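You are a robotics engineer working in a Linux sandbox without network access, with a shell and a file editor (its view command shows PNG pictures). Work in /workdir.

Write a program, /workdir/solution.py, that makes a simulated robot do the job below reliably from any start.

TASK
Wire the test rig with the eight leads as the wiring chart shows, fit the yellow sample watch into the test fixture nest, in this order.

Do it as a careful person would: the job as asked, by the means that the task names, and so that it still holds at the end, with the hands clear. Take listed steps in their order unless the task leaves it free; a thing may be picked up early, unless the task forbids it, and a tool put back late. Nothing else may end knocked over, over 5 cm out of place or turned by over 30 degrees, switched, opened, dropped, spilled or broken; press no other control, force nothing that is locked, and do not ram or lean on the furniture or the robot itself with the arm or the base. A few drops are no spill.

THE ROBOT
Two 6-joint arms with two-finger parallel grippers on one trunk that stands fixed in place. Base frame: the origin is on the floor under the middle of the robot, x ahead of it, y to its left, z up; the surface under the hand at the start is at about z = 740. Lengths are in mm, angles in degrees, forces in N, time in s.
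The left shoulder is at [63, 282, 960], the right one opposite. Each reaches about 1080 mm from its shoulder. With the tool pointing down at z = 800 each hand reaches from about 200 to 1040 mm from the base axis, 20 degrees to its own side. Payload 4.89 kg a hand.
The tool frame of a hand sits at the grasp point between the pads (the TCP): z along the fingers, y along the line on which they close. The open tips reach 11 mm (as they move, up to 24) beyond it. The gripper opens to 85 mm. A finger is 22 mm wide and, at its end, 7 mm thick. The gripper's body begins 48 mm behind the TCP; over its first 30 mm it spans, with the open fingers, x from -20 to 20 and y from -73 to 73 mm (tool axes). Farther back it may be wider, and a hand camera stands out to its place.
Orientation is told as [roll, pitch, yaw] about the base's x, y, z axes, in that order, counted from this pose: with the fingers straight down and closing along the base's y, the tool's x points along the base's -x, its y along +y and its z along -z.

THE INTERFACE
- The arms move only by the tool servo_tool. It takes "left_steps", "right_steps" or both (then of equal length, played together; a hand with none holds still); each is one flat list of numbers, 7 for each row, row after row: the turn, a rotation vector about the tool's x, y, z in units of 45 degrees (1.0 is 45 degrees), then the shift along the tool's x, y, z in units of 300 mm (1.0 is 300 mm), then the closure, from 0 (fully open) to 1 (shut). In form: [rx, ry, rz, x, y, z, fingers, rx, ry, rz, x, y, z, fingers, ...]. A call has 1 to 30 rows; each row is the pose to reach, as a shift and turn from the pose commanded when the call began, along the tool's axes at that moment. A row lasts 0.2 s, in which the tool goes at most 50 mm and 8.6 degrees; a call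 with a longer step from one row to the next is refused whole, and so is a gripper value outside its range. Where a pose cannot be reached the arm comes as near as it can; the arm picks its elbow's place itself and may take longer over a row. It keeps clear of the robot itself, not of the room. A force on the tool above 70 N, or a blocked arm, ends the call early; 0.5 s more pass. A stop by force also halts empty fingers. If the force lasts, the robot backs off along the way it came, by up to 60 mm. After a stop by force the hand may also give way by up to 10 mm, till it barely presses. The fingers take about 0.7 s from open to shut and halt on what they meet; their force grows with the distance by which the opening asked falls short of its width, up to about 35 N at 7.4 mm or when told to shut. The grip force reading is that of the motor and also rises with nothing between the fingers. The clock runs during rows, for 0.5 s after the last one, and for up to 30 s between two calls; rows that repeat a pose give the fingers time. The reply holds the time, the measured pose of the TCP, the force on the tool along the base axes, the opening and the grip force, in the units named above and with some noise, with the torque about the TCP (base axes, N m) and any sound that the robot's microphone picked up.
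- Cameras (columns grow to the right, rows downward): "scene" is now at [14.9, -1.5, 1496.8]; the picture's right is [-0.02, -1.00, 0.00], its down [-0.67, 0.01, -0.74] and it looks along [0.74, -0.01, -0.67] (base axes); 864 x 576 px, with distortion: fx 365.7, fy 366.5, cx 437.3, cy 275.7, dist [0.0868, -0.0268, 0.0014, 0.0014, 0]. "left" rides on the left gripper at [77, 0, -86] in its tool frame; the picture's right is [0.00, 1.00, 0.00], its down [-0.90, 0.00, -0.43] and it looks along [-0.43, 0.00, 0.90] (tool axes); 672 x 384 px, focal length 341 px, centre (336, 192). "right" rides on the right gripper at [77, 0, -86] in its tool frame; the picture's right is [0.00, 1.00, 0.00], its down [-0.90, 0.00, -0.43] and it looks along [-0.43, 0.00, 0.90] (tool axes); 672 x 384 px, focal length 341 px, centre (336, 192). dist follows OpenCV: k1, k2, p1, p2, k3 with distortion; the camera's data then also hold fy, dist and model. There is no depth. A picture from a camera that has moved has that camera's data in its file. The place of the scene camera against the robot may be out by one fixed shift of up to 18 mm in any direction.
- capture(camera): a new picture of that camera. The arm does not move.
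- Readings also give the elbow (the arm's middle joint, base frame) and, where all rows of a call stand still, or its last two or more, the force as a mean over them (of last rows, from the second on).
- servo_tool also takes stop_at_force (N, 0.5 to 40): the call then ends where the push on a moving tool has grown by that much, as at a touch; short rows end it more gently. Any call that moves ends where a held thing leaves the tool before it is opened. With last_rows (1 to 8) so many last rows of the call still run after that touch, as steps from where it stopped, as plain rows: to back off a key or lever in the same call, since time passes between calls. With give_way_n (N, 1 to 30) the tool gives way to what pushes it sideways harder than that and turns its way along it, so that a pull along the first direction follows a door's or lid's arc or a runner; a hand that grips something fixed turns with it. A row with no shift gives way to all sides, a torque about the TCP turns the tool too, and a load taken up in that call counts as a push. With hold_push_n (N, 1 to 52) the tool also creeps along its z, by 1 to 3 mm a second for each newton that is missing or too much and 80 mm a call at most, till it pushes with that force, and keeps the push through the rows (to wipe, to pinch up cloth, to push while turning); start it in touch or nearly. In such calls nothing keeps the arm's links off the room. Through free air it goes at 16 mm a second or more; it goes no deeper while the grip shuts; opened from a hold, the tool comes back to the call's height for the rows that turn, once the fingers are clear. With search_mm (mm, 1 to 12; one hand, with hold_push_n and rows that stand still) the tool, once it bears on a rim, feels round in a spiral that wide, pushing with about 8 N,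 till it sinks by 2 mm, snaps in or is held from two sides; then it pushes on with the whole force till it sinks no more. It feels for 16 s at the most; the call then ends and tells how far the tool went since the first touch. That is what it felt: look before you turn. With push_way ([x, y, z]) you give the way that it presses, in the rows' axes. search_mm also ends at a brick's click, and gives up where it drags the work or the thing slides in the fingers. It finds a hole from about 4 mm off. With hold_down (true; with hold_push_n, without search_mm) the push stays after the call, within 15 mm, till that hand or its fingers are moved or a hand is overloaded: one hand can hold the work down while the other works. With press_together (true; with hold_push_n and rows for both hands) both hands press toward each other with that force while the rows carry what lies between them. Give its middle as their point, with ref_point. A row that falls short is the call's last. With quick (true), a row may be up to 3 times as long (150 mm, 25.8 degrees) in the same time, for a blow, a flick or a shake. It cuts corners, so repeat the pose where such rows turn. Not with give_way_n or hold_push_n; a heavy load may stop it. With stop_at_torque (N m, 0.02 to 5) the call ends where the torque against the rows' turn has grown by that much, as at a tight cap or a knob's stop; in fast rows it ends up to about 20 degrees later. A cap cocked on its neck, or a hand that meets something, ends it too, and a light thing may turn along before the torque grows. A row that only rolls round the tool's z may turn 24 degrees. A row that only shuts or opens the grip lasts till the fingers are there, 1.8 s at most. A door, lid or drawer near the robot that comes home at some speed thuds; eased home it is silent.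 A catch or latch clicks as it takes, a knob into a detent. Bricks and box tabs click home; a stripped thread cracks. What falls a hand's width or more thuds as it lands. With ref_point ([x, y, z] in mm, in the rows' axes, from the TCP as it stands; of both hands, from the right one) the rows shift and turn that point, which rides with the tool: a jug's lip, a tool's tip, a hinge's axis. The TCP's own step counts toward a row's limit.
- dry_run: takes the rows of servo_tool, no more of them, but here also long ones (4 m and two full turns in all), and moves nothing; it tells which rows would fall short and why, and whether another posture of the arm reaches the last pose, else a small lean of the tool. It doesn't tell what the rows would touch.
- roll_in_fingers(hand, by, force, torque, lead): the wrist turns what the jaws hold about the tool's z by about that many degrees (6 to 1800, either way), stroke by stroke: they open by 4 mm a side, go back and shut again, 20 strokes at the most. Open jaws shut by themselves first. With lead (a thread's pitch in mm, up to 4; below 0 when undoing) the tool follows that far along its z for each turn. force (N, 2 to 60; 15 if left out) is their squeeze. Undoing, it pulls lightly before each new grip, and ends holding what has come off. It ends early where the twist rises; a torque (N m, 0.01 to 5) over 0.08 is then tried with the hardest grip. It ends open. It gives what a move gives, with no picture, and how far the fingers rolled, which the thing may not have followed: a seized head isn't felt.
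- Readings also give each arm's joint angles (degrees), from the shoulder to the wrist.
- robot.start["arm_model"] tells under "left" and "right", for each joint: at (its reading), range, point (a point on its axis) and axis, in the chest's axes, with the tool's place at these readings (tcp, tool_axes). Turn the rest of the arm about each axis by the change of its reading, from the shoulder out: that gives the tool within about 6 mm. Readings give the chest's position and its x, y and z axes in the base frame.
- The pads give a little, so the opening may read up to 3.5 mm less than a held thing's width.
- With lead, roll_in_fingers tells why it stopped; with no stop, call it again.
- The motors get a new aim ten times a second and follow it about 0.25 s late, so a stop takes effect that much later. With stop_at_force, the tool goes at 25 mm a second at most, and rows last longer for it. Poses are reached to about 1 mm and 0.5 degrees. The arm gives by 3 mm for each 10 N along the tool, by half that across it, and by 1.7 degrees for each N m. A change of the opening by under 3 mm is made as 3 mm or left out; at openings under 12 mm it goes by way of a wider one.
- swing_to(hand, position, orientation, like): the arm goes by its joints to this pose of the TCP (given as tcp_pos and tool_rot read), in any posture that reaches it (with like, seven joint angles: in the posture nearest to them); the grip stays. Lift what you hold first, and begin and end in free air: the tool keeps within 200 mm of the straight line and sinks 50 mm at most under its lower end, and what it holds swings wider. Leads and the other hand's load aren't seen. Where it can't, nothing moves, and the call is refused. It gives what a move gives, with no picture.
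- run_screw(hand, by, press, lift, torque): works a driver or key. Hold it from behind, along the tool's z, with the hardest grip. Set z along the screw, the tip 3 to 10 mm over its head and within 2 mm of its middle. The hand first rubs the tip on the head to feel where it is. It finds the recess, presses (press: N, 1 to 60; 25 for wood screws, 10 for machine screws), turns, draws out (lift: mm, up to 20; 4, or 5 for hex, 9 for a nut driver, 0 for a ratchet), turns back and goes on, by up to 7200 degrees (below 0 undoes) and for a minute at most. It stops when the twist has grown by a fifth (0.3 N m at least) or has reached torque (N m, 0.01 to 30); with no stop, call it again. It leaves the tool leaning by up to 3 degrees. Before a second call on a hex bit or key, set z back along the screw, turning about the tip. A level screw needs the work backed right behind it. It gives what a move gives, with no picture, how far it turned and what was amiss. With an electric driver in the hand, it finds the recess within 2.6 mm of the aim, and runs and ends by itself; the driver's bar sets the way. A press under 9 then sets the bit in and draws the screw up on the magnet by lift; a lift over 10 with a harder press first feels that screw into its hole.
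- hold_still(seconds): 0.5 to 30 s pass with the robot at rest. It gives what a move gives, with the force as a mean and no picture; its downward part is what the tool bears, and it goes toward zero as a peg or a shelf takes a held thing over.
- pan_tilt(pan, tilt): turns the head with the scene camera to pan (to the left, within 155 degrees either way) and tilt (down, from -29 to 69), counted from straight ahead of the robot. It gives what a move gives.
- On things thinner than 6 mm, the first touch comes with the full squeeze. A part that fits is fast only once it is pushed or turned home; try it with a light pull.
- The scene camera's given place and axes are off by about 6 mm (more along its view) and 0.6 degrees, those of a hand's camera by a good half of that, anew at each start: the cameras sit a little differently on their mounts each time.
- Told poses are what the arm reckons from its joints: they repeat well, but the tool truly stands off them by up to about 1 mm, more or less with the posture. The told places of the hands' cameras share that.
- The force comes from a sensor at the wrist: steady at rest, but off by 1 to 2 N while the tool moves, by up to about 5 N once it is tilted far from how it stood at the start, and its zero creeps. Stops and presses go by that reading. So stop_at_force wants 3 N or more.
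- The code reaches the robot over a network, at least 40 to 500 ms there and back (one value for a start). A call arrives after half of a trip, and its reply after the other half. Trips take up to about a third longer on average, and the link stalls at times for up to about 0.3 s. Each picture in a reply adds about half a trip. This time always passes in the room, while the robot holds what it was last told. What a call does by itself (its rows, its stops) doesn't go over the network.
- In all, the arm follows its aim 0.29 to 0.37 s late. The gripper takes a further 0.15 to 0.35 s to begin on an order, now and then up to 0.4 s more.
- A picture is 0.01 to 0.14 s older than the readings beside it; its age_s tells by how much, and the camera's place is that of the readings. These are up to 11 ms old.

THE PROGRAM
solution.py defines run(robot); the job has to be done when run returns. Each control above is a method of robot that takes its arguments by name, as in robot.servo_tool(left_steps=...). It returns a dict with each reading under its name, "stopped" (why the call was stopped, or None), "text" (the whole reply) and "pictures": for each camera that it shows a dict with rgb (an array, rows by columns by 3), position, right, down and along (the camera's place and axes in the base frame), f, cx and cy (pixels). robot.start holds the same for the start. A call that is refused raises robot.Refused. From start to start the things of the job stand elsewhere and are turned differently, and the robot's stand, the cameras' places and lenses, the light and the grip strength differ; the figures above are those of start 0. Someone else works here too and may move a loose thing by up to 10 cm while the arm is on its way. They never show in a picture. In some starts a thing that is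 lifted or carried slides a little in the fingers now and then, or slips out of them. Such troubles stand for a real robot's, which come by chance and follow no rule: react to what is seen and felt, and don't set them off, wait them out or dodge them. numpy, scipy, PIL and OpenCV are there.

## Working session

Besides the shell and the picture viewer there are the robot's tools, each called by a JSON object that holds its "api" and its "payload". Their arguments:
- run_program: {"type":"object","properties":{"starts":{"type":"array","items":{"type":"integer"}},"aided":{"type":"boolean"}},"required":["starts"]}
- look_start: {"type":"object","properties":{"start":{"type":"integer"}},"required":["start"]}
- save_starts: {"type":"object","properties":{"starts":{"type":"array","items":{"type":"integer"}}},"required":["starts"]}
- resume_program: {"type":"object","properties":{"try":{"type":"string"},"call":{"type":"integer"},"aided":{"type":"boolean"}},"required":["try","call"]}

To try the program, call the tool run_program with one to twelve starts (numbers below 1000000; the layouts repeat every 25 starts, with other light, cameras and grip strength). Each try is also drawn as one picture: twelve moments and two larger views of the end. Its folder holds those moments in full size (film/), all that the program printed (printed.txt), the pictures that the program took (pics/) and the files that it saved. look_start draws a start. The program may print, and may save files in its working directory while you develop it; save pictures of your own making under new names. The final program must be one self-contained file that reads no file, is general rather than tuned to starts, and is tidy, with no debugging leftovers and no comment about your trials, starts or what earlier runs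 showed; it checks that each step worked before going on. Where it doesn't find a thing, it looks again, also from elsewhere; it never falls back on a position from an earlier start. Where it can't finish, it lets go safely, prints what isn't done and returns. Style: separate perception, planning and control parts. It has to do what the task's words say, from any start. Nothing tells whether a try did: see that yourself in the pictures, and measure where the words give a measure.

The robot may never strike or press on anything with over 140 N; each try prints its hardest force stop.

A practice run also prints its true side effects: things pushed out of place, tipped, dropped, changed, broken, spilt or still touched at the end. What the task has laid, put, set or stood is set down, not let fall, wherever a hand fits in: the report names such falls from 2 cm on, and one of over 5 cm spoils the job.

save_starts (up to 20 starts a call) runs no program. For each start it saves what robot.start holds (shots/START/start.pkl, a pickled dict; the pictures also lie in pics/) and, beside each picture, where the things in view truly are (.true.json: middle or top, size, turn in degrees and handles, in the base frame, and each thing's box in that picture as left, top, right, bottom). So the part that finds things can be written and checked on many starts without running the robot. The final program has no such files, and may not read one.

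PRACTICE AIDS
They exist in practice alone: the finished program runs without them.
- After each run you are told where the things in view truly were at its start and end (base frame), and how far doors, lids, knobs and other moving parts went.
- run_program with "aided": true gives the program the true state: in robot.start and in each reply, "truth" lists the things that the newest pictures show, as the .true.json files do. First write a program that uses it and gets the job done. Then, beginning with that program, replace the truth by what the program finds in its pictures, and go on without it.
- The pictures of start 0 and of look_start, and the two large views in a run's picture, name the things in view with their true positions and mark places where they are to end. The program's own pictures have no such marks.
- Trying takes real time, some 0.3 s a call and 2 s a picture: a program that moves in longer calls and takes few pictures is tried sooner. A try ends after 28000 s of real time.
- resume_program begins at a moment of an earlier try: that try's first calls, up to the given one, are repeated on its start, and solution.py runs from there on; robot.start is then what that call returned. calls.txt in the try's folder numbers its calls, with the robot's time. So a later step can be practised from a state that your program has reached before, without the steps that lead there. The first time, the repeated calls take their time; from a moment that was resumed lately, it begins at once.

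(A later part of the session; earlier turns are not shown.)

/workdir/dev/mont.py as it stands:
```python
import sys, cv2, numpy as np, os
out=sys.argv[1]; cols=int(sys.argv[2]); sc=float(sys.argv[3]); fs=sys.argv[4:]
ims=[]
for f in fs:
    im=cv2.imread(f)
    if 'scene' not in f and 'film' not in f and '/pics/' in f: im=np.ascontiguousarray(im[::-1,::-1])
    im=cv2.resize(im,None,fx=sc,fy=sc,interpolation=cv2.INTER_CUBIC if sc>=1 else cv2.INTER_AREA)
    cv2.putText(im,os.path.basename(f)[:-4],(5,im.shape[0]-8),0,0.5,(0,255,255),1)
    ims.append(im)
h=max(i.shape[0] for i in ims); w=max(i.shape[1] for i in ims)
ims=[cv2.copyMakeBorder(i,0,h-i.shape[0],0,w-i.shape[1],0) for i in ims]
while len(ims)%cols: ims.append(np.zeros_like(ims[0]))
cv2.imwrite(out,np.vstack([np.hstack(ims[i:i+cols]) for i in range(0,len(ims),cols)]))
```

```bash
cd /workdir; awk '/ pic /{n++} {print n,$0}' runs/033_start3003/log.txt | grep -E "survey|needs|PLUG|BERTH|berth|thud|STOP" | cut -c1-330 | head -60; ls runs/033_start3003; ls runs/033_start3003/film
```

```text
12   63 survey right red(799,171,-156) red(782,211,-156) bla(785,-18,-161) bla(800,-60,-160) ora(725,79,-146) ora(751,43,-146) blu(676,-337,149) blu(699,-299,149) whi(672,-59,-175) whi(676,-102,-175) gre(680,-455,147) gre(704,-418,147) pur(754,-199,152) pur(732,-238,152) gaps {} 0
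24  146 survey left red(799,173,-156) red(782,213,-156) bla(784,-17,-160) bla(799,-59,-161) yel(692,308,-172) yel(698,265,-172) ora(725,80,-146) ora(749,44,-146) blu(699,-298,149) blu(676,-337,149) whi(671,-58,-175) whi(676,-102,-175) gre(680,-455,147) gre(704,-418,147) pur(753,-199,152) pur(733,-237,152) gaps {} 0
24  146 needs {'red': ([], ['ora']), 'bla': ([], ['red']), 'yel': ([], ['red']), 'ora': ([], ['bla']), 'blu': ([], ['bla', 'pur']), 'whi': (['bla'], ['pur']), 'gre': ([], ['pur']), 'pur': ([], [])}
24  147 PLUG purple [ 753.1 -198.6  746.7] 152 -> tester in right 0.2
32  320 survey right red(799,171,-156) red(782,211,-156) bla(785,-18,-161) bla(799,-60,-161) yel(692,308,-172) yel(698,265,-172) ora(726,79,-146) ora(750,43,-146) blu(676,-337,149) blu(699,-299,149) whi(672,-58,-175) whi(676,-103,-175) gre(704,-418,147) gre(680,-455,147) pur(739,-173,81) gaps {} 1
32  320 PLUG purple [ 739.4 -172.9  747.8] 81 -> fixture spk right 0.0
40  415 survey right red(800,171,-156) red(782,211,-156) bla(800,-60,-161) bla(785,-18,-160) yel(692,308,-172) yel(698,265,-172) ora(750,43,-146) ora(725,79,-146) blu(699,-299,149) blu(676,-337,149) whi(672,-59,-175) whi(676,-102,-175) gre(680,-455,147) gre(704,-418,147) gaps {} 2
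40  415 needs {'red': ([], ['ora']), 'bla': ([], ['red']), 'yel': ([], ['red']), 'ora': ([], ['bla']), 'blu': ([], ['bla']), 'whi': (['bla'], []), 'gre': ([], [])}
40  415 PLUG green [ 703.9 -417.8  747.2] 147 -> tester out right 0.4
48  599 survey right red(782,211,-156) red(799,171,-156) bla(799,-60,-160) bla(785,-18,-161) yel(692,308,-172) yel(698,265,-172) ora(725,79,-146) ora(750,43,-146) blu(676,-337,149) blu(695,-298,149) whi(676,-103,-175) whi(672,-58,-175) gre(692,-153,115) gaps {} 3
48  599 PLUG green [ 692.2 -153.   747.8] 115 -> fixture mic right 0.0
56  696 survey right red(799,171,-156) red(782,211,-156) bla(785,-18,-161) bla(799,-60,-161) yel(692,308,-172) yel(698,265,-172) ora(750,43,-146) ora(725,80,-146) blu(696,-298,149) blu(676,-337,141) whi(676,-103,-175) whi(672,-58,-175) gaps {} 4
56  696 needs {'red': ([], ['ora']), 'bla': ([], ['red']), 'yel': ([], ['red']), 'ora': ([], ['bla']), 'blu': ([], ['bla']), 'whi': (['bla'], [])}
56  696 PLUG black [784.7 -18.3 748.1] -161 -> None right 1.6
58  752  berth [ 790.6 -509.8  747. ] -74
63  841 survey right red(799,171,-156) red(782,211,-156) bla(702,-206,117) bla(796,-506,-74) yel(692,308,-172) yel(698,265,-172) ora(726,79,-146) ora(750,43,-146) blu(676,-337,141) blu(696,-297,149) whi(672,-59,-175) whi(676,-103,-175) gaps {} 4
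63  841 needs {'red': ([], ['ora']), 'bla': ([], ['red']), 'yel': ([], ['red']), 'ora': ([], []), 'blu': ([], []), 'whi': ([], [])}
63  843 PLUG white [672.2 -59.2 748. ] -175 -> logger clk right 0.0
71 1013 survey right red(799,171,-156) red(781,211,-156) bla(701,-206,116) bla(796,-506,-74) yel(692,308,-172) yel(698,265,-172) ora(750,43,-146) ora(726,80,-146) blu(676,-337,142) blu(696,-297,149) whi(698,-19,104) gaps {} 5
71 1013 PLUG white [698.4 -19.1 748.1] 104 -> fixture clk right 0.0
79 1113 survey right red(800,171,-156) red(782,211,-156) bla(702,-206,117) bla(796,-506,-74) yel(692,308,-172) yel(698,265,-172) ora(750,43,-146) ora(726,79,-146) blu(676,-337,141) blu(696,-297,149) gaps {} 6
79 1113 needs {'red': ([], ['ora']), 'bla': ([], ['red']), 'yel': ([], ['red']), 'ora': ([], []), 'blu': ([], [])}
79 1115 PLUG orange [750.3  43.1 748.3] -146 -> meter out left 0.8
87 1281 survey left red(782,213,-156) red(799,173,-156) bla(702,-205,117) bla(796,-506,-74) yel(692,308,-172) yel(698,265,-172) ora(675,-37,-106) blu(699,-298,150) blu(676,-337,141) gaps {} 7
87 1281 PLUG orange [675.2 -37.2 747. ] -106 -> fixture bat+ left 0.0
95 1371 survey left red(781,213,-156) red(799,173,-156) bla(702,-205,117) bla(796,-506,-74) yel(698,265,-172) yel(691,308,-172) blu(699,-298,149) blu(676,-337,141) gaps {} 8
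95 1371 needs {'red': ([], []), 'bla': ([], ['red']), 'yel': ([], ['red']), 'blu': ([], [])}
95 1372 PLUG red [781.3 212.8 747.5] -156 -> meter in left 0.3
103 1558 survey left red(727,448,85) bla(702,-205,117) bla(796,-506,-74) yel(692,308,-172) yel(698,265,-171) blu(699,-298,149) blu(676,-337,141) gaps {} 9
103 1558 PLUG red [727.2 448.  748. ] 85 -> supply + left 0.0
111 1656 survey left bla(702,-205,117) bla(796,-506,-74) yel(692,308,-172) yel(698,265,-171) blu(699,-298,150) blu(676,-337,141) gaps {} 10
111 1656 needs {'bla': ([], []), 'yel': ([], []), 'blu': ([], [])}
111 1657 PLUG yellow [698.  264.9 747.7] -171 -> supply 5 V left 0.1
119 1824 survey left bla(702,-205,117) bla(796,-506,-74) yel(692,-15,-100) blu(699,-298,149) blu(676,-337,141) gaps {} 11
119 1824 PLUG yellow [692.3 -15.2 747.1] -100 -> fixture chg left 0.0
127 1904 survey left bla(702,-205,117) bla(796,-506,-74) blu(698,-298,149) blu(676,-337,141) gaps {} 12
127 1904 needs {'bla': ([], []), 'blu': ([], [])}
127 1905 PLUG blue [ 698.5 -297.9  746.5] 149 -> logger data right 4.0
129 1926   STOP stopped in row 11 (right hand): the force on the tool changed by as much as was asked; the [ 700.3 -300.6  766.3] [-0.1  0.2  1.2]
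129 1982   STOP stopped in row 10 (right hand): the force on the tool changed by as much as was asked; the [ 639.  -295.  1082.8] [-0.4  0.4 -3.3]
129 2031    heard: thud, thud
135 2133 survey right blu(708,13,97) gaps {} 13
135 2133 PLUG blue [708.   12.6 748.2] 97 -> fixture data right 0.0
143 2217 survey right  gaps {} 14
148 2230 survey right  gaps {} 14
153 2247 survey left  gaps {} 14
158 2265 survey left  gaps {} 14
163 2281 survey right  gaps {} 14
168 2294 survey right  gaps {} 14
172 2308 survey left  gaps {} 14
calls.txt
covers.png
film
film.png
left_cal.npy
log.txt
pics
printed.txt
right_cal.npy
solution.py
00_0s.png
01_46s.png
02_74s.png
03_161s.png
04_238s.png
05_331s.png
06_458s.png
07_578s.png
08_826s.png
09_1159s.png
10_1290s.png
11_1441s.png
```

```bash
cd /workdir; cat dev/pic.py; python3 dev/pic.py 033_start3003 2 1.0 59 60 61 62 127 128
```

```text
import sys,glob,subprocess
# pic.py run_start cols scale n1 n2 ... (n = index among the program's own pictures, from 1)
fs=sorted((f for f in glob.glob(f'/workdir/runs/{sys.argv[1]}/pics/*.png') if '/000_' not in f),key=lambda f:int(f.split('/')[-1].split('_')[0]))
subprocess.run(['python3','/workdir/dev/mont.py','/workdir/tmp/m.png',sys.argv[2],sys.argv[3]]+[fs[int(n)-1] for n in sys.argv[4:]])
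```

View /workdir/tmp/m.png

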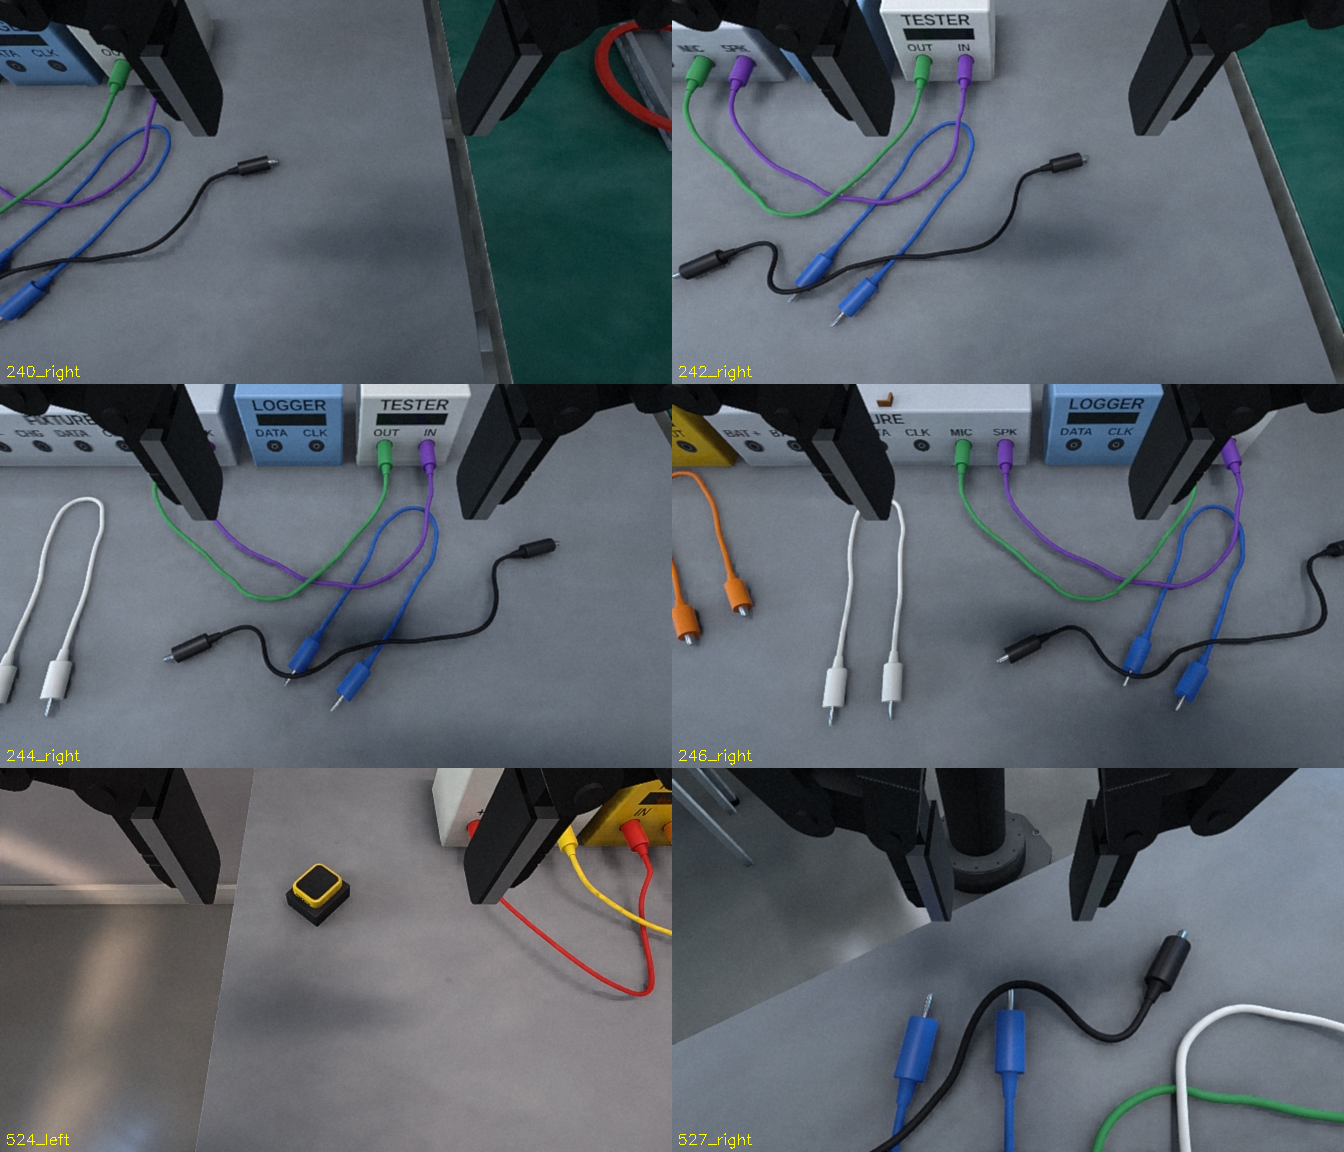

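```bash
cd /workdir; sed -n 525,545p runs/033_start3003/calls.txt | cut -c1-260; cat src/25_bench.py; cat src/60_job.py
```

```text
525 1314.7 s servo_tool
526 1315.9 s servo_tool
527 1316.0 s capture
528 1317.8 s servo_tool
529 1318.9 s servo_tool
530 1320.8 s servo_tool
531 1322.8 s servo_tool
532 1324.1 s servo_tool
533 1325.2 s servo_tool
534 1326.5 s servo_tool
535 1330.6 s servo_tool
536 1334.0 s servo_tool
537 1334.0 s capture
538 1336.3 s servo_tool
539 1336.4 s capture
540 1338.6 s servo_tool
541 1338.7 s capture
542 1340.9 s servo_tool
543 1341.0 s capture
544 1343.2 s servo_tool
545 1343.3 s capture


# ---------------------------------------------------------------------------
# Perception: the state of the bench
# ---------------------------------------------------------------------------

class Bench:
    """What is known so far of the leads, the sockets and the watch."""

    def __init__(self):
        self.loose = []
        self.gaps = {}
        self.snapped = set()
        self.setbacks = []
        self.berthed = {}
        self.watch = None
        self.cover = {colour: np.zeros(bench_cells(np.eye(4), 0.0).shape[:2], bool) for colour in CHART}

    def open_sockets(self, colour):
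        return [socket for socket in CHART[colour] if socket not in self.gaps]

    def short_sockets(self):
        return [socket for socket, gap in self.gaps.items() if gap > HOME_GAP]

    def wired(self):
        return len(self.gaps) == len(SOCKETS) and not self.short_sockets()

    def setbacks_at(self, plug):
        """For each time that this plug could not be taken where it lies: where along it that was tried, or None."""
        return [along for other, along in self.setbacks
                if other.colour == plug.colour and np.linalg.norm(other.place - plug.place) < 15.0]

    def plugs(self, colour):
        """The loose plugs of a lead that are still worth trying."""
        return [plug for plug in self.loose if plug.colour == colour and len(self.setbacks_at(plug)) < 3]

    def distance_to(self, colours):
        """A map of the distance to the nearest lead of some colours."""
        free = ~np.any([np.zeros_like(self.cover["red"]), *(self.cover[colour] for colour in colours)], 0)
        return 2.0 * np.minimum(cv2.distanceTransform(free.astype(np.uint8), cv2.DIST_L2, 3), 500.0)

    def handedness(self, plug, rig):
        """From +1 where the cord's set would have this plug in the left one of its sockets to -1 for the right one."""
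        others = [other for other in self.loose if other.colour == plug.colour and other is not plug]
        cord = bench_cells(rig, 0.0)[self.cover[plug.colour]]
        cord = cord[np.linalg.norm(cord - plug.place, axis=-1) < CORD_LENGTH]
        if not others or not len(cord):
            return 0.0
        bulge = np.cross(cord.mean(0) - plug.place, unit(others[0].place - plug.place))[2]
        return float(np.clip(bulge / 15.0, -1.0, 1.0))

    def is_overlaid(self, colour):
        """Whether a wired cord touches this lead."""
        wired = [other for other in CHART if not self.open_sockets(other)]
        return bool(np.any(self.distance_to(wired)[self.cover[colour]] < 5.0))

    def note_home(self, socket):
        self.gaps[socket] = 0.0
        self.snapped.add(socket)

    def note_empty(self, socket):
        """Forget the plug in a socket; return the gap that it had."""
        self.snapped.discard(socket)
        return self.gaps.pop(socket, None)

    def note_berth(self, colour):
        """Count a lead's move out of the way, and rank it above all others."""
        count = self.berthed.get(colour, (0, 0))[0]
        self.berthed[colour] = (count + 1, 1 + sum(count for count, _ in self.berthed.values()))

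    def forget_plug(self, plug):
        self.loose = [other for other in self.loose if other is not plug]

    def forget_lead(self, colour):
        self.loose = [plug for plug in self.loose if plug.colour != colour]
        self.cover[colour][:] = False

    def update(self, pictures, rig):
        sightings = (find_watch(picture, rig) for picture in pictures)
        self.watch = next((pose for pose in sightings if pose is not None), self.watch)
        self.update_sockets(pictures, rig)
        self.update_plugs(pictures, rig)
        self.update_cover(pictures, rig)

    def update_cover(self, pictures, rig):
        cells = bench_cells(rig, CORD_RADIUS)
        nearness = [np.where(picture.view.sees(cells), np.linalg.norm(cells - picture.view.eye, axis=-1), np.inf)
                    for picture in pictures]
        for index, picture in enumerate(pictures):
            best = (np.argmin(nearness, 0) == index) & np.isfinite(nearness[index])
            for colour, cover in self.cover.items():
                cover[best] = picture.shows(colour, cells)[0][best] > 0.5
        for colour, cover in self.cover.items():
            if self.watch is not None and colour in ("black", "yellow"):
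                cover &= np.linalg.norm((cells - self.watch[:3, 3])[..., :2], axis=-1) > 48.0
            labels = ndimage.label(ndimage.binary_dilation(cover, iterations=2))[0]
            for index, box in enumerate(ndimage.find_objects(labels)):
                if np.hypot(*labels[box].shape) < 26:
                    cover[labels == index + 1] = False

    def update_sockets(self, pictures, rig):
        for socket, colour in LEAD_OF.items():
            near = [picture for picture in pictures
                    if abs((inverse(rig) @ picture.view.camera)[1, 3] - SOCKETS[socket]) < 75.0]
            if not near:
                continue
            if any(see_socket(picture.view, rig, socket, 3.0) is not None for picture in near):
                self.note_empty(socket)
                continue
            gap = seating(near, rig, colour, socket)
            if gap is not None and (socket not in self.snapped or gap > 2 * HOME_GAP):
                self.gaps[socket] = gap

    def update_plugs(self, pictures, rig):
        unseen = [plug for plug in self.loose
                  if not any(picture.view.sees(apply(plug.pose, flat_points([-45, 45], [-20, 20]))).all()
                             for picture in pictures)]
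        self.loose = []
        for colour in CHART:
            missing = len(self.open_sockets(colour))
            found = [plug for picture in pictures if missing for plug in find_plugs(picture, rig, colour)]
            found += [replace(plug, likeness=min(plug.likeness, 0.85)) for plug in unseen if plug.colour == colour]
            if self.watch is not None:
                found = [plug for plug in found
                         if plug.likeness > 0.9 or np.linalg.norm((plug.place - self.watch[:3, 3])[:2]) > 45.0]
            self.loose += distinct(found)[:missing]


# ---------------------------------------------------------------------------
# The job
# ---------------------------------------------------------------------------

class Job:
    """Decides what to do next from what has been seen, till all is done or nothing is left to try."""

    STEPS = 70
    FAILURES = 8
    RESEATS = 2
    WATCH_SHIFTS = 4
    WATCH_STEPS = 9
    RIG_VIEWS = ((660.0, 130.0, 1000.0), (600.0, 300.0, 1000.0), (700.0, 220.0, 960.0))

    def __init__(self, robot):
        self.robot = robot
        self.arms = {side: Arm(robot, side) for side in ("left", "right")}
        self.bench = Bench()
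        self.workers = {}
        self.active = None
        self.failures, self.stalls, self.reseats = Counter(), Counter(), Counter()
        self.shifts_left = self.WATCH_SHIFTS
        self.nested = False

    def park(self, side):
        arm = self.arms[side]
        arm.cross_to(frame([520.0, arm.outward * 430.0, 1000.0], FINGERS_DOWN), FULL_OPENING)

    def use(self, side):
        """Give the bench to one arm."""
        if self.active != side:
            self.park("left" if side == "right" else "right")
            self.active = side
        return self.workers.get(side)

    @staticmethod
    def side_of(place):
        return "left" if place[1] > 0 else "right"

    def locate_rig(self):
        rig = find_rig([View(self.robot.start["pictures"][side], np.eye(4), arm.pose, arm.opening)
                        for side, arm in self.arms.items()])
        for x, y, z in self.RIG_VIEWS:
            if rig is None:
                for arm in self.arms.values():
                    arm.cross_to(frame([x, y * arm.outward, z], FINGERS_DOWN), FULL_OPENING)
                rig = find_rig([arm.look() for arm in self.arms.values()])
        if rig is None:
            raise Trouble("the rig was not found")
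        return rig

    def prepare(self):
        rig = self.locate_rig()
        for side in ("right", "left"):
            self.use(side)
            self.workers[side] = Worker(self.arms[side], rig, self.bench)
            self.survey(side)

    def survey(self, side, again=0):
        worker = self.use(side)
        self.bench.update(worker.survey(again), worker.rig)
        log_cover(self.bench)
        log("survey", side, " ".join(f"{p.colour[:3]}({p.place[0]:.0f},{p.place[1]:.0f},{p.heading:.0f})" for p in self.bench.loose), "gaps", {k: round(v, 1) for k, v in self.bench.gaps.items() if v > 1}, len(self.bench.gaps))

    def survey_all(self, again=0):
        for side in sorted(self.arms, key=lambda side: side != self.active):
            self.survey(side, again)

    def attempt(self, thing, side, work):
        """Let an arm work on the watch or on the lead of a colour; tell whether that went without trouble."""
        worker = self.use(side)
        try:
            work(worker)
        except Trouble as trouble:
            log("TROUBLE", trouble)
            self.failures[thing] += 1
            worker.let_go()
            return False
        return True

    def work_at(self, socket, work):
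        """Let the nearer arm work on the plug in a socket, and look at the result."""
        side = self.side_of(apply(self.workers["left"].rig, socket_place(socket)))
        self.attempt(LEAD_OF[socket], side, lambda worker: work(worker, socket))
        self.survey(side)

    def unfinished(self):
        return [colour for colour in CHART if self.bench.open_sockets(colour) and self.failures[colour] < self.FAILURES]

    def make_way(self):
        """Stand the watch aside if it is in the way of the wiring; tell whether it was."""
        watch = self.bench.watch
        if watch is None or not self.shifts_left or not bars_wiring(self.workers["left"].rig, watch, self.unfinished()):
            return False
        self.shifts_left -= 1
        side = self.side_of(watch[:3, 3])
        log("ASIDE", watch[:3, 3])
        self.attempt("watch", side, Worker.stand_watch_aside)
        self.survey(side)
        return True

    def reseat_next(self):
        """Push a plug that stands out in again; tell whether there was one."""
        for socket in self.bench.short_sockets():
            if self.reseats[socket] < self.RESEATS:
                self.reseats[socket] += 1
                log("RESEAT", socket)
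                self.work_at(socket, Worker.reseat)
                return True
        return False

    def rework_next(self, stalls):
        """Draw out a begun lead whose second plug has been missed so often; tell whether there was one."""
        for colour in self.unfinished():
            plugged = [socket for socket in CHART[colour] if socket in self.bench.gaps]
            if plugged and self.stalls[colour] >= stalls:
                self.stalls[colour] = 0
                self.failures[colour] += 1
                log("REWORK", plugged[0])
                self.work_at(plugged[0], Worker.rework)
                return True
        return False

    def plug_next(self):
        """Take the next loose plug to its socket, or its lead out of the way; tell whether there was one."""
        bench = self.bench
        rooms = {side: worker.room for side, worker in self.workers.items()}
        errand = next_errand(bench, rooms, self.active, self.unfinished())
        if errand is None:
            return False
        plug, socket, colour = errand.plug, errand.socket, errand.plug.colour
        log("PLUG", colour, plug.place, round(plug.heading), "->", socket, errand.side, round(errand.cost, 1))
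        begun = len(bench.open_sockets(colour)) == 1
        choosy = self.failures[colour] < (4 if begun else 2)
        went_well = self.attempt(colour, errand.side, lambda worker: worker.run_errand(plug, socket, choosy))
        if not went_well or socket in bench.open_sockets(colour):
            grasp = self.workers[errand.side].grasp
            bench.setbacks.append((plug, grasp and grasp.along))
            self.stalls[colour] += begun
        bench.forget_plug(plug)
        self.survey(errand.side)
        return True

    def wire(self):
        looks = 0
        for _ in range(self.STEPS):
            if (self.make_way() or self.reseat_next() or self.rework_next(stalls=2) or self.plug_next()
                    or looks >= 2 and self.rework_next(stalls=0)):
                looks = 0
            elif looks == len(Worker.SURVEYS) or looks and self.bench.wired():
                break
            else:
                self.survey_all(looks)
                looks += 1

    def fit_watch(self):
        bench, misses = self.bench, 0
        for _ in range(self.WATCH_STEPS):
            if bench.watch is None:
                self.survey_all(misses)
            expected = self.workers["left"].rig @ NESTED if bench.watch is None else bench.watch
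            worker = self.use(self.side_of(expected[:3, 3]))
            bench.watch = worker.examine_watch(expected, misses)
            if bench.watch is None:
                misses += 1
                continue
            self.nested = is_nested(worker.rig, bench.watch)
            if self.nested:
                return
            try:
                bench.watch = worker.move_watch(bench.watch)
            except Trouble as trouble:
                log("TROUBLE", trouble)
                worker.let_go()

    def finish(self):
        if self.active in self.workers:
            self.workers[self.active].let_go()
        if self.active:
            self.park(self.active)

    def undone(self):
        things = [f"the {colour} lead is not home in {socket}" for socket, colour in LEAD_OF.items()
                  if self.bench.gaps.get(socket, np.inf) > HOME_GAP]
        return things + ["the watch is not in its nest"] * (not self.nested)


def run(robot):
    job = Job(robot)
    try:
        job.prepare()
        job.wire()
        if job.bench.wired():
            job.fit_watch()
    except Trouble as trouble:
        print("Stopped:", trouble)
    try:
        job.finish()
    except Trouble as trouble:
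        print("The hand could not be put away:", trouble)
    undone = job.undone()
    undone = [text.split(" in ")[-1] for text in undone]  # log
    print("Not done: " + "; ".join(undone) if undone else "All eight leads are wired and the watch is in its nest.")
```

```bash
cd /workdir; cat src/00_head.py src/40_arm.py; cat dev/track.py
```

```text
"""Wire the test rig as its chart shows, then fit the sample watch into the nest.

The parts are: what is known of the things, geometry, perception, planning,
control and the job itself. Lengths are in mm, angles in degrees, forces in N.
"""
import itertools
from collections import Counter
from contextlib import suppress
from dataclasses import dataclass, replace
from functools import lru_cache

import cv2
import numpy as np
from scipy import ndimage
from scipy.optimize import least_squares
from scipy.spatial.transform import Rotation

# ---------------------------------------------------------------------------
# What is known of the things
# ---------------------------------------------------------------------------

CHART = {
    "red": ("supply +", "meter in"),
    "black": ("supply -", "fixture bat-"),
    "yellow": ("supply 5 V", "fixture chg"),
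    "orange": ("meter out", "fixture bat+"),
    "blue": ("logger data", "fixture data"),
    "white": ("logger clk", "fixture clk"),
    "green": ("tester out", "fixture mic"),
    "purple": ("tester in", "fixture spk"),
}
LEAD_OF = {socket: colour for colour, sockets in CHART.items() for socket in sockets}

# The rig's frame sits in its middle socket: x into the boxes, y to the left, z up.
SOCKETS = {
    "supply +": 387.0, "supply -": 345.0, "supply 5 V": 303.0,
    "meter in": 236.0, "meter out": 194.0,
    "fixture bat+": 126.0, "fixture bat-": 84.0, "fixture chg": 42.0, "fixture data": 0.0,
    "fixture clk": -42.0, "fixture mic": -84.0, "fixture spk": -126.0,
    "logger data": -194.0, "logger clk": -236.0,
    "tester out": -303.0, "tester in": -345.0,
}
SOCKET_HEIGHT = 30.0
SOCKET_RADIUS = 8.0
BOXES = (  # right side, left side and top
    (275.0, 415.0, 71.0), (168.0, 262.0, 56.0), (-151.0, 151.0, 41.0),
    (-262.0, -168.0, 56.0), (-371.0, -277.0, 56.0),
)
BOX_DEPTH = 110.0
CHART_STAND = 125.0
NEST = np.array([33.0, 0.0, 40.0])
BENCH_HEIGHT = 740.0
BENCH_FRONT = -284.0
BENCH_HALF = 700.0

# A plug's frame sits in the middle of its body, with x toward the pin.
PLUG_RADIUS = 7.0
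PLUG_HALF = 14.0
SLEEVE = 10.0
PIN = {colour: 10.0 if colour in ("red", "black", "yellow", "orange") else 14.0 for colour in CHART}
HOME_GAP = 1.8
CORD_RADIUS = 2.0
CORD_LENGTH = 330.0
HANG_OFFSET = 65.0  # a lead hangs this far behind the plug by which it is held,
LEAD_HANG = 352.0  # and this far down
PAYING_OUT = (  # a lead's way from where its plug lands, and the heights at which the cord stays slack
    (-25.0, 0.0, 30.0, 100.0, 180.0, 260.0, 330.0), (365.0, 340.0, 310.0, 275.0, 220.0, 147.0, 70.0))
LAID_LENGTH = 340.0  # from plug to plug when it lies loosely straight

# The watch is fixed on a black base; its frame sits in the middle of the glass.
WATCH_CASE = np.array([39.0, 32.5, 0.0])
WATCH_BASE = np.array([47.0, 40.0, 18.0])
WATCH_HEIGHT = 28.5
WATCH_RIM = 2.7
WATCH_CORNER = 7.0

FULL_OPENING = 85.0
LOOK_OPENING = 45.0
WATCH_OPENING = 49.0
FINGER_HALF = 11.0
LIFT = 55.0
CAMERA_PLACE = np.array([77.0, 0.0, -86.0])



# ---------------------------------------------------------------------------
# Control: one arm
# ---------------------------------------------------------------------------

class Trouble(Exception):
    """A step did not work; the job looks again and decides anew."""


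class Arm:
    """One arm with its hand and camera. It keeps track of the pose last commanded."""

    ROWS = 30
    SAFE_HEIGHT = 875.0

    def __init__(self, robot, side):
        self.robot, self.side = robot, side
        self.outward = 1.0 if side == "left" else -1.0
        self.reach = Reach(robot.start["arm_model"][side], np.array(robot.start["chest position"]))
        self.mount = np.eye(4)
        self.heard = ""
        self.read(robot.start)
        self.aim, self.idle = self.pose, self.force
        self.asked = min(self.opening, FULL_OPENING)

    def read(self, reply):
        axes = Rotation.from_euler("xyz", reply[self.side + "_tool_rot"], degrees=True).as_matrix()
        self.pose = frame(reply[self.side + "_tcp_pos"], axes @ FINGERS_DOWN)
        self.force = np.array(reply[self.side + "_wrist_force"], float)
        self.opening = float(reply[self.side + "_width"])

    @property
    def load(self):
        return self.force - self.idle

    def holds(self):
        return self.opening > self.asked + 1.5

    def look(self):
        picture = self.robot.capture(camera=self.side)["pictures"][self.side]
        log("  pic", self.side[0], self.pose[:3, 3], round(self.opening, 1))
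        return View(picture, self.mount, self.pose, self.opening)

    def rows(self, poses):
        numbers = []
        for pose in poses:
            shift = (inverse(self.aim) @ pose)[:3, 3]
            numbers += [*turn_between(self.aim, pose) / 45, *shift / 300, 1 - self.asked / FULL_OPENING]
        return [float(number) for number in numbers]

    def steps(self, way, step):
        poses, last = [], self.aim
        for pose in way:
            count = max(np.linalg.norm((pose - last)[:3, 3]) / step, np.linalg.norm(turn_between(last, pose)) / 8.3, 1)
            count = int(np.ceil(count - 1e-6))
            poses += [between(last, pose, (index + 1) / count) for index in range(count)]
            last = pose
        return poses

    def move(self, *way, opening=None, step=45.0, pause=0, guard=None, loaded=False):
        """Go through some poses; tell whether the hand was stopped on the way.

        With a guard the hand stops at that force. A loaded hand is expected to lag behind its aim.
        """
        if opening is not None:
            self.asked = float(np.clip(opening, 0.0, FULL_OPENING))
        poses = self.steps(way or [self.aim], step)
        poses += poses[-1:] * pause
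        least = min(1.0, self.reach.solve(self.aim)[0])
        if any(self.reach.solve(pose)[0] < least for pose in poses):
            raise Trouble(f"the {self.side} arm cannot reach that far")
        options = {"stop_at_force": guard} if guard else {}
        self.heard = ""
        while poses:
            count = min(len(poses), self.ROWS)
            while max(np.linalg.norm(turn_between(self.aim, pose)) for pose in poses[:count]) > 172:
                count -= 1
            part, poses = poses[:count], poses[count:]
            try:
                reply = self.robot.servo_tool(**{self.side + "_steps": self.rows(part)}, **options)
            except self.robot.Refused as refusal:
                raise Trouble(f"a move of the {self.side} arm was refused: {refusal}") from refusal
            self.read(reply)
            self.heard += "".join(line for line in reply["text"].splitlines() if line.startswith("heard"))
            if self.heard: log("  ", self.heard)
            if reply["stopped"]:
                log("  STOP", reply["stopped"][:90], self.pose[:3, 3], self.load)
                self.aim = self.pose
                return True
            self.aim = part[-1]
        if not loaded:
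            if np.linalg.norm((self.pose - self.aim)[:3, 3]) > 2: log("  astray", (self.pose - self.aim)[:3, 3], self.load)
            self.aim, self.idle = self.pose, self.force
        return False

    def settle(self, goal, **options):
        """Go to a pose nearby and take out what the arm falls short of it."""
        for _ in range(3):
            if self.move(goal, pause=1, **options):
                raise Trouble(f"the {self.side} hand met something")
            if np.linalg.norm((self.pose - goal)[:3, 3]) < 0.55:
                break

    def travel(self, *goals, **options):
        """Go through some poses in free air."""
        way = []
        for goal in goals:
            way += self.reach.swing(way[-1] if way else self.aim, goal)
        if self.move(*way, **options):
            raise Trouble(f"the {self.side} hand was stopped on its way")

    def raised(self, pose):
        """A pose above the given one that is clear of everything on the bench."""
        pose = shifted(pose, max(self.SAFE_HEIGHT - pose[2, 3], 0.0) * Z)
        while self.reach.solve(pose)[0] < 4.0:
            pose = shifted(pose, -5.0 * X)
        return pose

    def cross_to(self, goal, opening):
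        """Go to a pose by a way above everything on the bench."""
        self.travel(self.raised(self.aim), self.raised(goal), goal, opening=opening, pause=1)

    def touch_down(self, goal, guard=6.0):
        """Sink slowly to a pose; tell whether something bore the hand up, and rest just above it if so."""
        stopped = self.move(goal, step=2.0, guard=guard, loaded=True)
        touched = stopped or self.load[2] > 1.8
        contact = self.pose
        if touched:
            self.move(shifted(contact, 1.2 * Z))
        return contact, touched
# the pictures of a try without log: number, hand, tool place
exec(open('/workdir/dev/lib.py').read())
R=run_pics(sys.argv[1]); a,b=int(sys.argv[2]),int(sys.argv[3]); line=''
for n,f in enumerate(R,1):
    if a<=n<=b:
        v=load_view(f); p=v.tool[:3,3]
        line+=f" {n}{f.split('_')[-1][0]}:S{p[0]:.0f}" if abs(p[2]-935)<4 else f" | {n}{f.split('_')[-1][0]}({p[0]:.0f},{p[1]:.0f},{p[2]:.0f})"
print(len(R),line)
```

```bash
cd /workdir; ls runs | wc -l; ls runs/*/log.txt | wc -l; grep -H "STOP" runs/*/log.txt | python3 -c "
import sys,re
for l in sys.stdin:
    m=re.findall(r'\[([^\]]*)\]',l)
    p=[float(x) for x in m[0].split()]
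    if p[2]>800: print(l.split(':')[0].split('/')[1], l.split(':')[1].split()[0], p, m[1])
"; echo; grep -H "thud" runs/*/log.txt | cut -c1-100
```

```text
143
91
009_start1 106 [931.9, 85.5, 845.9]  -2.4   0.6 -24.4
009_start7 115 [927.3, -65.7, 850.2]  -2.   -4.5 -32.4
011_start11 159 [927.7, -15.2, 840.1]  0.  -0.2  0.4
011_start6 164 [924.4, -115.5, 841.1] -1.1  0.5  1.6
012_start25 2621 [929.4, 35.4, 839.8]  0.7 -0.1  1.1
012_start26 1822 [756.0, -113.8, 821.4]  4.3  1.7 -1. 
012_start26 1878 [771.1, -121.3, 862.0] -4.4  5.2  5.9
012_start26 1902 [779.4, -119.4, 867.6]  2.5 -1.3 -2.7
012_start26 1907 [767.0, -137.2, 876.2] -17.1  -6.1  16.1
012_start27 861 [798.4, -196.7, 818.2] -2.   2.   1.3
012_start28 2249 [925.8, -65.1, 844.2] 0.6 0.1 0. 
012_start28 2259 [927.9, -64.4, 840.3] 0.8 0.2 1.6
012_start29 2074 [755.9, -71.3, 820.1] 1.2 1.5 0.4
012_start29 2896 [700.7, -54.3, 989.7]  3.1 -1.8 -4.1
012_start29 3076 [701.5, -252.8, 954.0]  4.   4.3 -3.7
012_start29 3224 [703.6, -283.9, 927.2]  2.5  5.2 -1.2
012_start29 3376 [701.8, -243.8, 982.2]  4.4  2.5 -3.1
012_start29 3546 [702.9, -272.3, 962.7]  4.7  3.7 -3.6
012_start29 3699 [700.6, -244.0, 964.5] 1.  1.7 0.6
012_start29 3825 [701.8, -272.4, 970.2]  4.4  4.5 -3.3
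012_start29 3978 [701.6, -242.0, 970.6]  3.6  3.  -3.3
012_start29 4125 [702.5, -282.1, 964.5]  4.   4.2 -2.7
012_start29 4277 [701.0, -243.3, 974.8]  0.8 -0.1 -0.6
012_start29 4440 [702.2, -281.7, 967.8]  4.3  4.  -2.8
012_start29 4593 [700.3, -243.1, 979.0] 0.8 1.  0.1
012_start29 4742 [701.6, -272.6, 977.0]  3.8  4.2 -3.7
012_start29 4894 [701.4, -243.3, 995.0]  4.7  2.7 -3.7
012_start29 5057 [700.9, -283.2, 958.6]  2.   2.3 -2.1
012_start29 5206 [699.8, -243.4, 983.1] 1.4 0.5 0.1
012_start29 5369 [701.7, -272.5, 980.0]  2.7  4.5 -3.8
012_start29 5531 [701.2, -242.8, 999.8]  4.1  4.1 -4.9
012_start29 5676 [701.6, -272.0, 979.1]  3.5  4.1 -3.6
012_start29 5833 [702.0, -242.6, 1002.7]  4.9  4.  -5.3
012_start29 6005 [702.4, -282.0, 975.6]  4.3  4.7 -4.4
012_start29 6170 [701.1, -232.6, 1008.9]  4.4  3.3 -5. 
012_start29 6331 [701.7, -272.6, 986.4]  1.4  1.2 -1.3
012_start29 6487 [700.9, -243.1, 1004.4]  3.7  2.4 -4.5
012_start29 6645 [702.0, -280.9, 976.0]  4.1  4.6 -3.9
012_start29 6823 [702.1, -253.5, 1003.1] 0.6 0.9 0.6
012_start29 6987 [701.7, -281.5, 976.6]  4.5  4.5 -3.6
012_start29 7188 [700.3, -243.9, 1059.1]  2.2  1.3 -3.6
012_start29 7404 [702.0, -252.8, 1054.2]  2.5  3.3 -3.1
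012_start29 7607 [703.4, -213.9, 1071.2]  2.1  0.6 -2.7
012_start29 7788 [702.0, -252.4, 994.8]  4.   3.8 -3.2
012_start29 7975 [741.3, -213.7, 1041.7]  3.1  1.3 -4.8
012_start29 8186 [701.1, -252.7, 996.5]  3.3  3.9 -3.7
012_start29 8348 [702.0, -204.9, 1004.2]  1.5  0.3 -0.7
012_start29 8510 [702.0, -271.2, 982.7]  4.1  3.8 -2.6
012_start29 8667 [702.2, -224.3, 1000.0] 0.4 1.7 0.1
012_start29 8846 [701.2, -272.7, 981.7]  3.6  6.1 -2.8
012_start30 2842 [928.7, -14.9, 840.1] 0.1 0.2 1.2
012_start31 2624 [924.0, -115.0, 839.2] 0.1 0.1 1.3
012_start33 2511 [774.3, -144.3, 866.3]  3.7 -1.6 -3.3
012_start33 2539 [744.8, -166.4, 821.2]  4.5  2.4 -0.7
012_start33 2605 [758.8, -166.3, 865.0] -3.2  1.1  3.2
012_start33 2627 [767.6, -166.7, 868.9]  2.6  0.8 -2.9
012_start33 2632 [757.8, -187.4, 873.2]  2.2  1.  -1.7
012_start34 555 [795.9, -276.9, 821.3] -0.4 -0.4 -0.1
012_start34 564 [782.5, -242.2, 820.4] -0.2 -0.1  0.3
012_start34 2724 [784.9, -316.3, 852.2]  3.   0.7 -2.7
012_start34 2743 [771.2, -316.0, 819.9]  2.4  0.1 -0.4
012_start34 2803 [781.2, -316.8, 861.5] -4.8  6.4  6.7
012_start34 2822 [785.3, -310.6, 871.2]  7.1 -3.7 -9.1
012_start34 2830 [776.1, -306.0, 865.1]  12.4  -0.4 -11.3
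012_start35 745 [800.8, -331.4, 827.5]  4.  -3.9 -2. 
012_start35 766 [776.2, -375.0, 826.0]  7.9 -1.  -2.8
012_start35 834 [777.0, -378.0, 869.2] -35.6  -3.5  29.7
012_start36 2377 [929.7, -14.4, 838.9]  0.4 -0.2  1.3
014_start26 2306 [932.0, 85.2, 838.8] -1.   0.3  1.2
014_start27 2285 [928.0, -15.3, 839.0] 0.2 0.4 0.7
014_start28 1903 [927.1, -64.5, 839.1] 0.1 0.  1.3
014_start29 2108 [928.3, -15.8, 837.8] -0.2  0.4  1.2
014_start30 1461 [764.2, -75.1, 829.6]  4.4 -1.4 -0.8
014_start30 2022 [617.6, -76.0, 1073.2] -0.7 -0.7 -3.7
014_start30 2436 [929.2, -15.0, 840.3]  0.1 -0.2  1.1
014_start31 2025 [924.0, -114.9, 840.9] -0.3  0.2  1.7
014_start32 1907 [925.8, -64.2, 843.4]  1.8 -0.8 -0.8
014_start34 1877 [930.3, -14.5, 841.3] -0.1  0.2  0.9
014_start36 2305 [929.1, -13.5, 839.5] 0.2 0.2 1.2
018_start25 1942 [929.7, 35.3, 838.6] -0.1 -0.2  0.1
018_start33 2003 [929.4, -14.2, 839.8]  0.3 -0.3  1. 
018_start35 618 [641.1, 308.8, 1069.3] -0.6 -0.8 -2.5
018_start35 1998 [867.3, -65.8, 857.3]  0.4 -0.1  0.1
018_start35 2000 [866.9, -66.0, 856.8] -1.   0.1  0.4
018_start51 2321 [931.7, 84.6, 839.5]  0.3 -0.2  1.7
018_start52 2117 [928.4, -14.9, 839.6] 0.1 0.  0.8
018_start53 2094 [926.2, -64.8, 845.0] 0.3 0.6 1.3
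018_start54 2148 [927.9, -15.1, 839.7] -0.1  0.   1.1
018_start55 1565 [621.0, -76.9, 1079.7]  0.3 -0.4 -0.7
018_start55 2224 [928.0, -15.1, 839.5] -0.2  0.   1.3
018_start56 2061 [924.2, -115.1, 840.6] -0.1  1.2  1.4
018_start57 1968 [926.5, -64.7, 839.2] -0.4  0.3  1.2
018_start59 1806 [928.0, -15.1, 839.6] 0.4 0.4 0.7
018_start61 2103 [926.8, -15.1, 840.2] 0.  0.3 1.2
020_start35 58 [931.0, -64.9, 837.4]  0.1 -0.1  1.2
021_start75 1936 [929.7, 34.5, 839.6]  1.  -0.1  0.2
021_start76 2490 [930.2, 84.0, 838.4] 0.7 0.4 1.8
021_start77 2087 [929.8, -15.0, 839.9]  0.4 -0.4  2.5
021_start78 2222 [925.0, -65.2, 841.0] 0.3 0.  1.7
021_start79 2117 [928.7, -14.7, 839.7] 0.3 0.6 2.1
021_start80 1643 [617.0, -77.4, 1074.6] -0.4 -0.3 -2.9
021_start80 1986 [927.8, -14.7, 842.9] 0.7 0.  1.2
021_start81 2128 [920.8, -115.6, 844.5] 1.8 0.4 0.4
021_start81 2135 [921.9, -115.5, 839.8]  0.8 -0.2  1.4
021_start82 1952 [925.9, -64.8, 840.2] -0.8 -0.1  0.6
021_start83 2067 [928.5, -15.5, 840.4] -0.7  0.3  1.5
021_start84 1835 [929.2, -15.1, 840.3]  0.  -0.2  1.2
021_start85 2081 [926.5, -64.0, 840.2]  0.4 -0.5  1.4
021_start86 2174 [928.3, -15.3, 839.3] 0.8 0.5 1.3
026_start24 1991 [928.8, -15.0, 838.7] -0.1 -0.2  2.7
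026_start37 2091 [930.4, 34.3, 839.4] -0.4  0.1  1.2
026_start49 1993 [928.1, -14.9, 839.5]  0.5 -0.2  0.7
026_start74 2012 [928.6, -15.2, 839.7]  0.8 -0.5  0.2
028_start2000 2120 [930.3, 35.3, 839.1] -0.2 -0.7  1.1
028_start2001 2242 [929.6, 84.0, 843.6] 1.2 0.  0.5
028_start2006 2503 [923.4, -114.9, 839.1] -0.7 -0.8  1.5
028_start2010 2439 [922.0, -64.3, 846.2] 0.5 0.3 1.2
028_start2018 2256 [928.9, -14.8, 838.9] 0.7 0.2 0.6
028_start2024 2393 [928.0, -15.2, 839.7] -0.2  0.2  1.3
030_start2010 74 [928.2, -64.1, 842.1] -0.1 -0.5 -0.2
031_start2010 42 [925.9, -64.3, 842.8] 0.7 0.5 0.9
031_start2010 48 [927.2, -64.7, 838.0] 0.5 0.1 0.5
031_start2010 137 [920.5, -64.6, 839.2]  0.7 -0.3  1.8
031_start2010 228 [928.8, -65.1, 845.1]  0.1 -0.1  0.8
031_start2010 318 [925.5, -64.6, 843.0] -0.5  0.4  0.5
031_start2010 324 [927.5, -64.5, 843.0]  0.4 -0.4  1.6
032_start2010 43 [925.9, -64.9, 844.6] 1.5 0.6 0.8
032_start2010 50 [926.8, -64.8, 840.1]  0.2 -0.9  0.8
032_start2010 141 [929.3, -65.0, 846.1] -0.1  0.   0.5
032_start2010 146 [931.6, -64.9, 846.0] 0.8 0.1 1.3
032_start2010 152 [927.5, -64.5, 846.2] 0.2 0.2 1.8
032_start2010 157 [929.2, -63.8, 849.9] -0.2  0.  -0.3
032_start2010 164 [931.7, -64.9, 846.2] 0.5 0.  1.8
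032_start2010 200 [930.3, -64.9, 840.0]  0.4 -0.3  1.6
032_start2010 286 [926.3, -64.4, 846.6] 0.7 0.2 0.4
032_start2010 291 [927.0, -64.7, 842.8] 0.5 0.1 1.9
032_start2010 385 [924.2, -65.0, 846.5] -1.5 -0.1  1. 
032_start2010 390 [927.1, -64.9, 847.0]  0.2 -0.3  1.3
032_start2010 398 [923.0, -64.8, 841.1] 0.5 0.1 1.7
033_start3002 2575 [928.0, -15.9, 838.7] 0.1 0.2 1.9
033_start3003 1982 [639.0, -295.0, 1082.8] -0.4  0.4 -3.3
033_start3004 2495 [927.6, -15.1, 838.9] -0.3 -0.2  0.7
033_start3005 2224 [617.6, -77.5, 1074.9] -0.4 -0.1 -2.8
033_start3005 2769 [929.9, -15.1, 839.8]  1.2 -0.3  1.7
033_start3007 2521 [925.9, -65.2, 840.5]  0.  -0.9  1.7
033_start3008 2655 [927.2, -15.6, 839.4] 0.1 0.6 0.6
033_start3009 2344 [930.2, -15.3, 844.1] -0.6 -0.4 -0.8
033_start3009 2350 [932.2, -14.9, 846.5] -0.4  0.3  1.6
033_start3009 2357 [928.4, -15.6, 843.3]  0.9 -0.5  2.1
033_start3010 2527 [926.4, -65.7, 843.9] 0.3 0.7 2. 
033_start3011 2541 [928.2, -15.3, 841.5] 0.4 0.3 1.4
033_start3012 2592 [930.1, 35.5, 843.9]  0.1 -1.1  1.3
033_start3019 2394 [928.5, -15.0, 839.8] 0.3 0.1 1.3
033_start3023 1065 [611.7, 164.1, 1075.7] -0.9 -0.7 -4. 
033_start3023 2992 [927.9, -15.2, 839.3] -0.5 -0.2  1.4

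runs/014_start26/log.txt:1250    heard: thud
runs/014_start26/log.txt:1385    heard: thud
runs/014_start27/log.txt:1584    heard: thud
runs/014_start30/log.txt:1179    heard: thud
runs/033_start3003/log.txt:2031    heard: thud, thud
```

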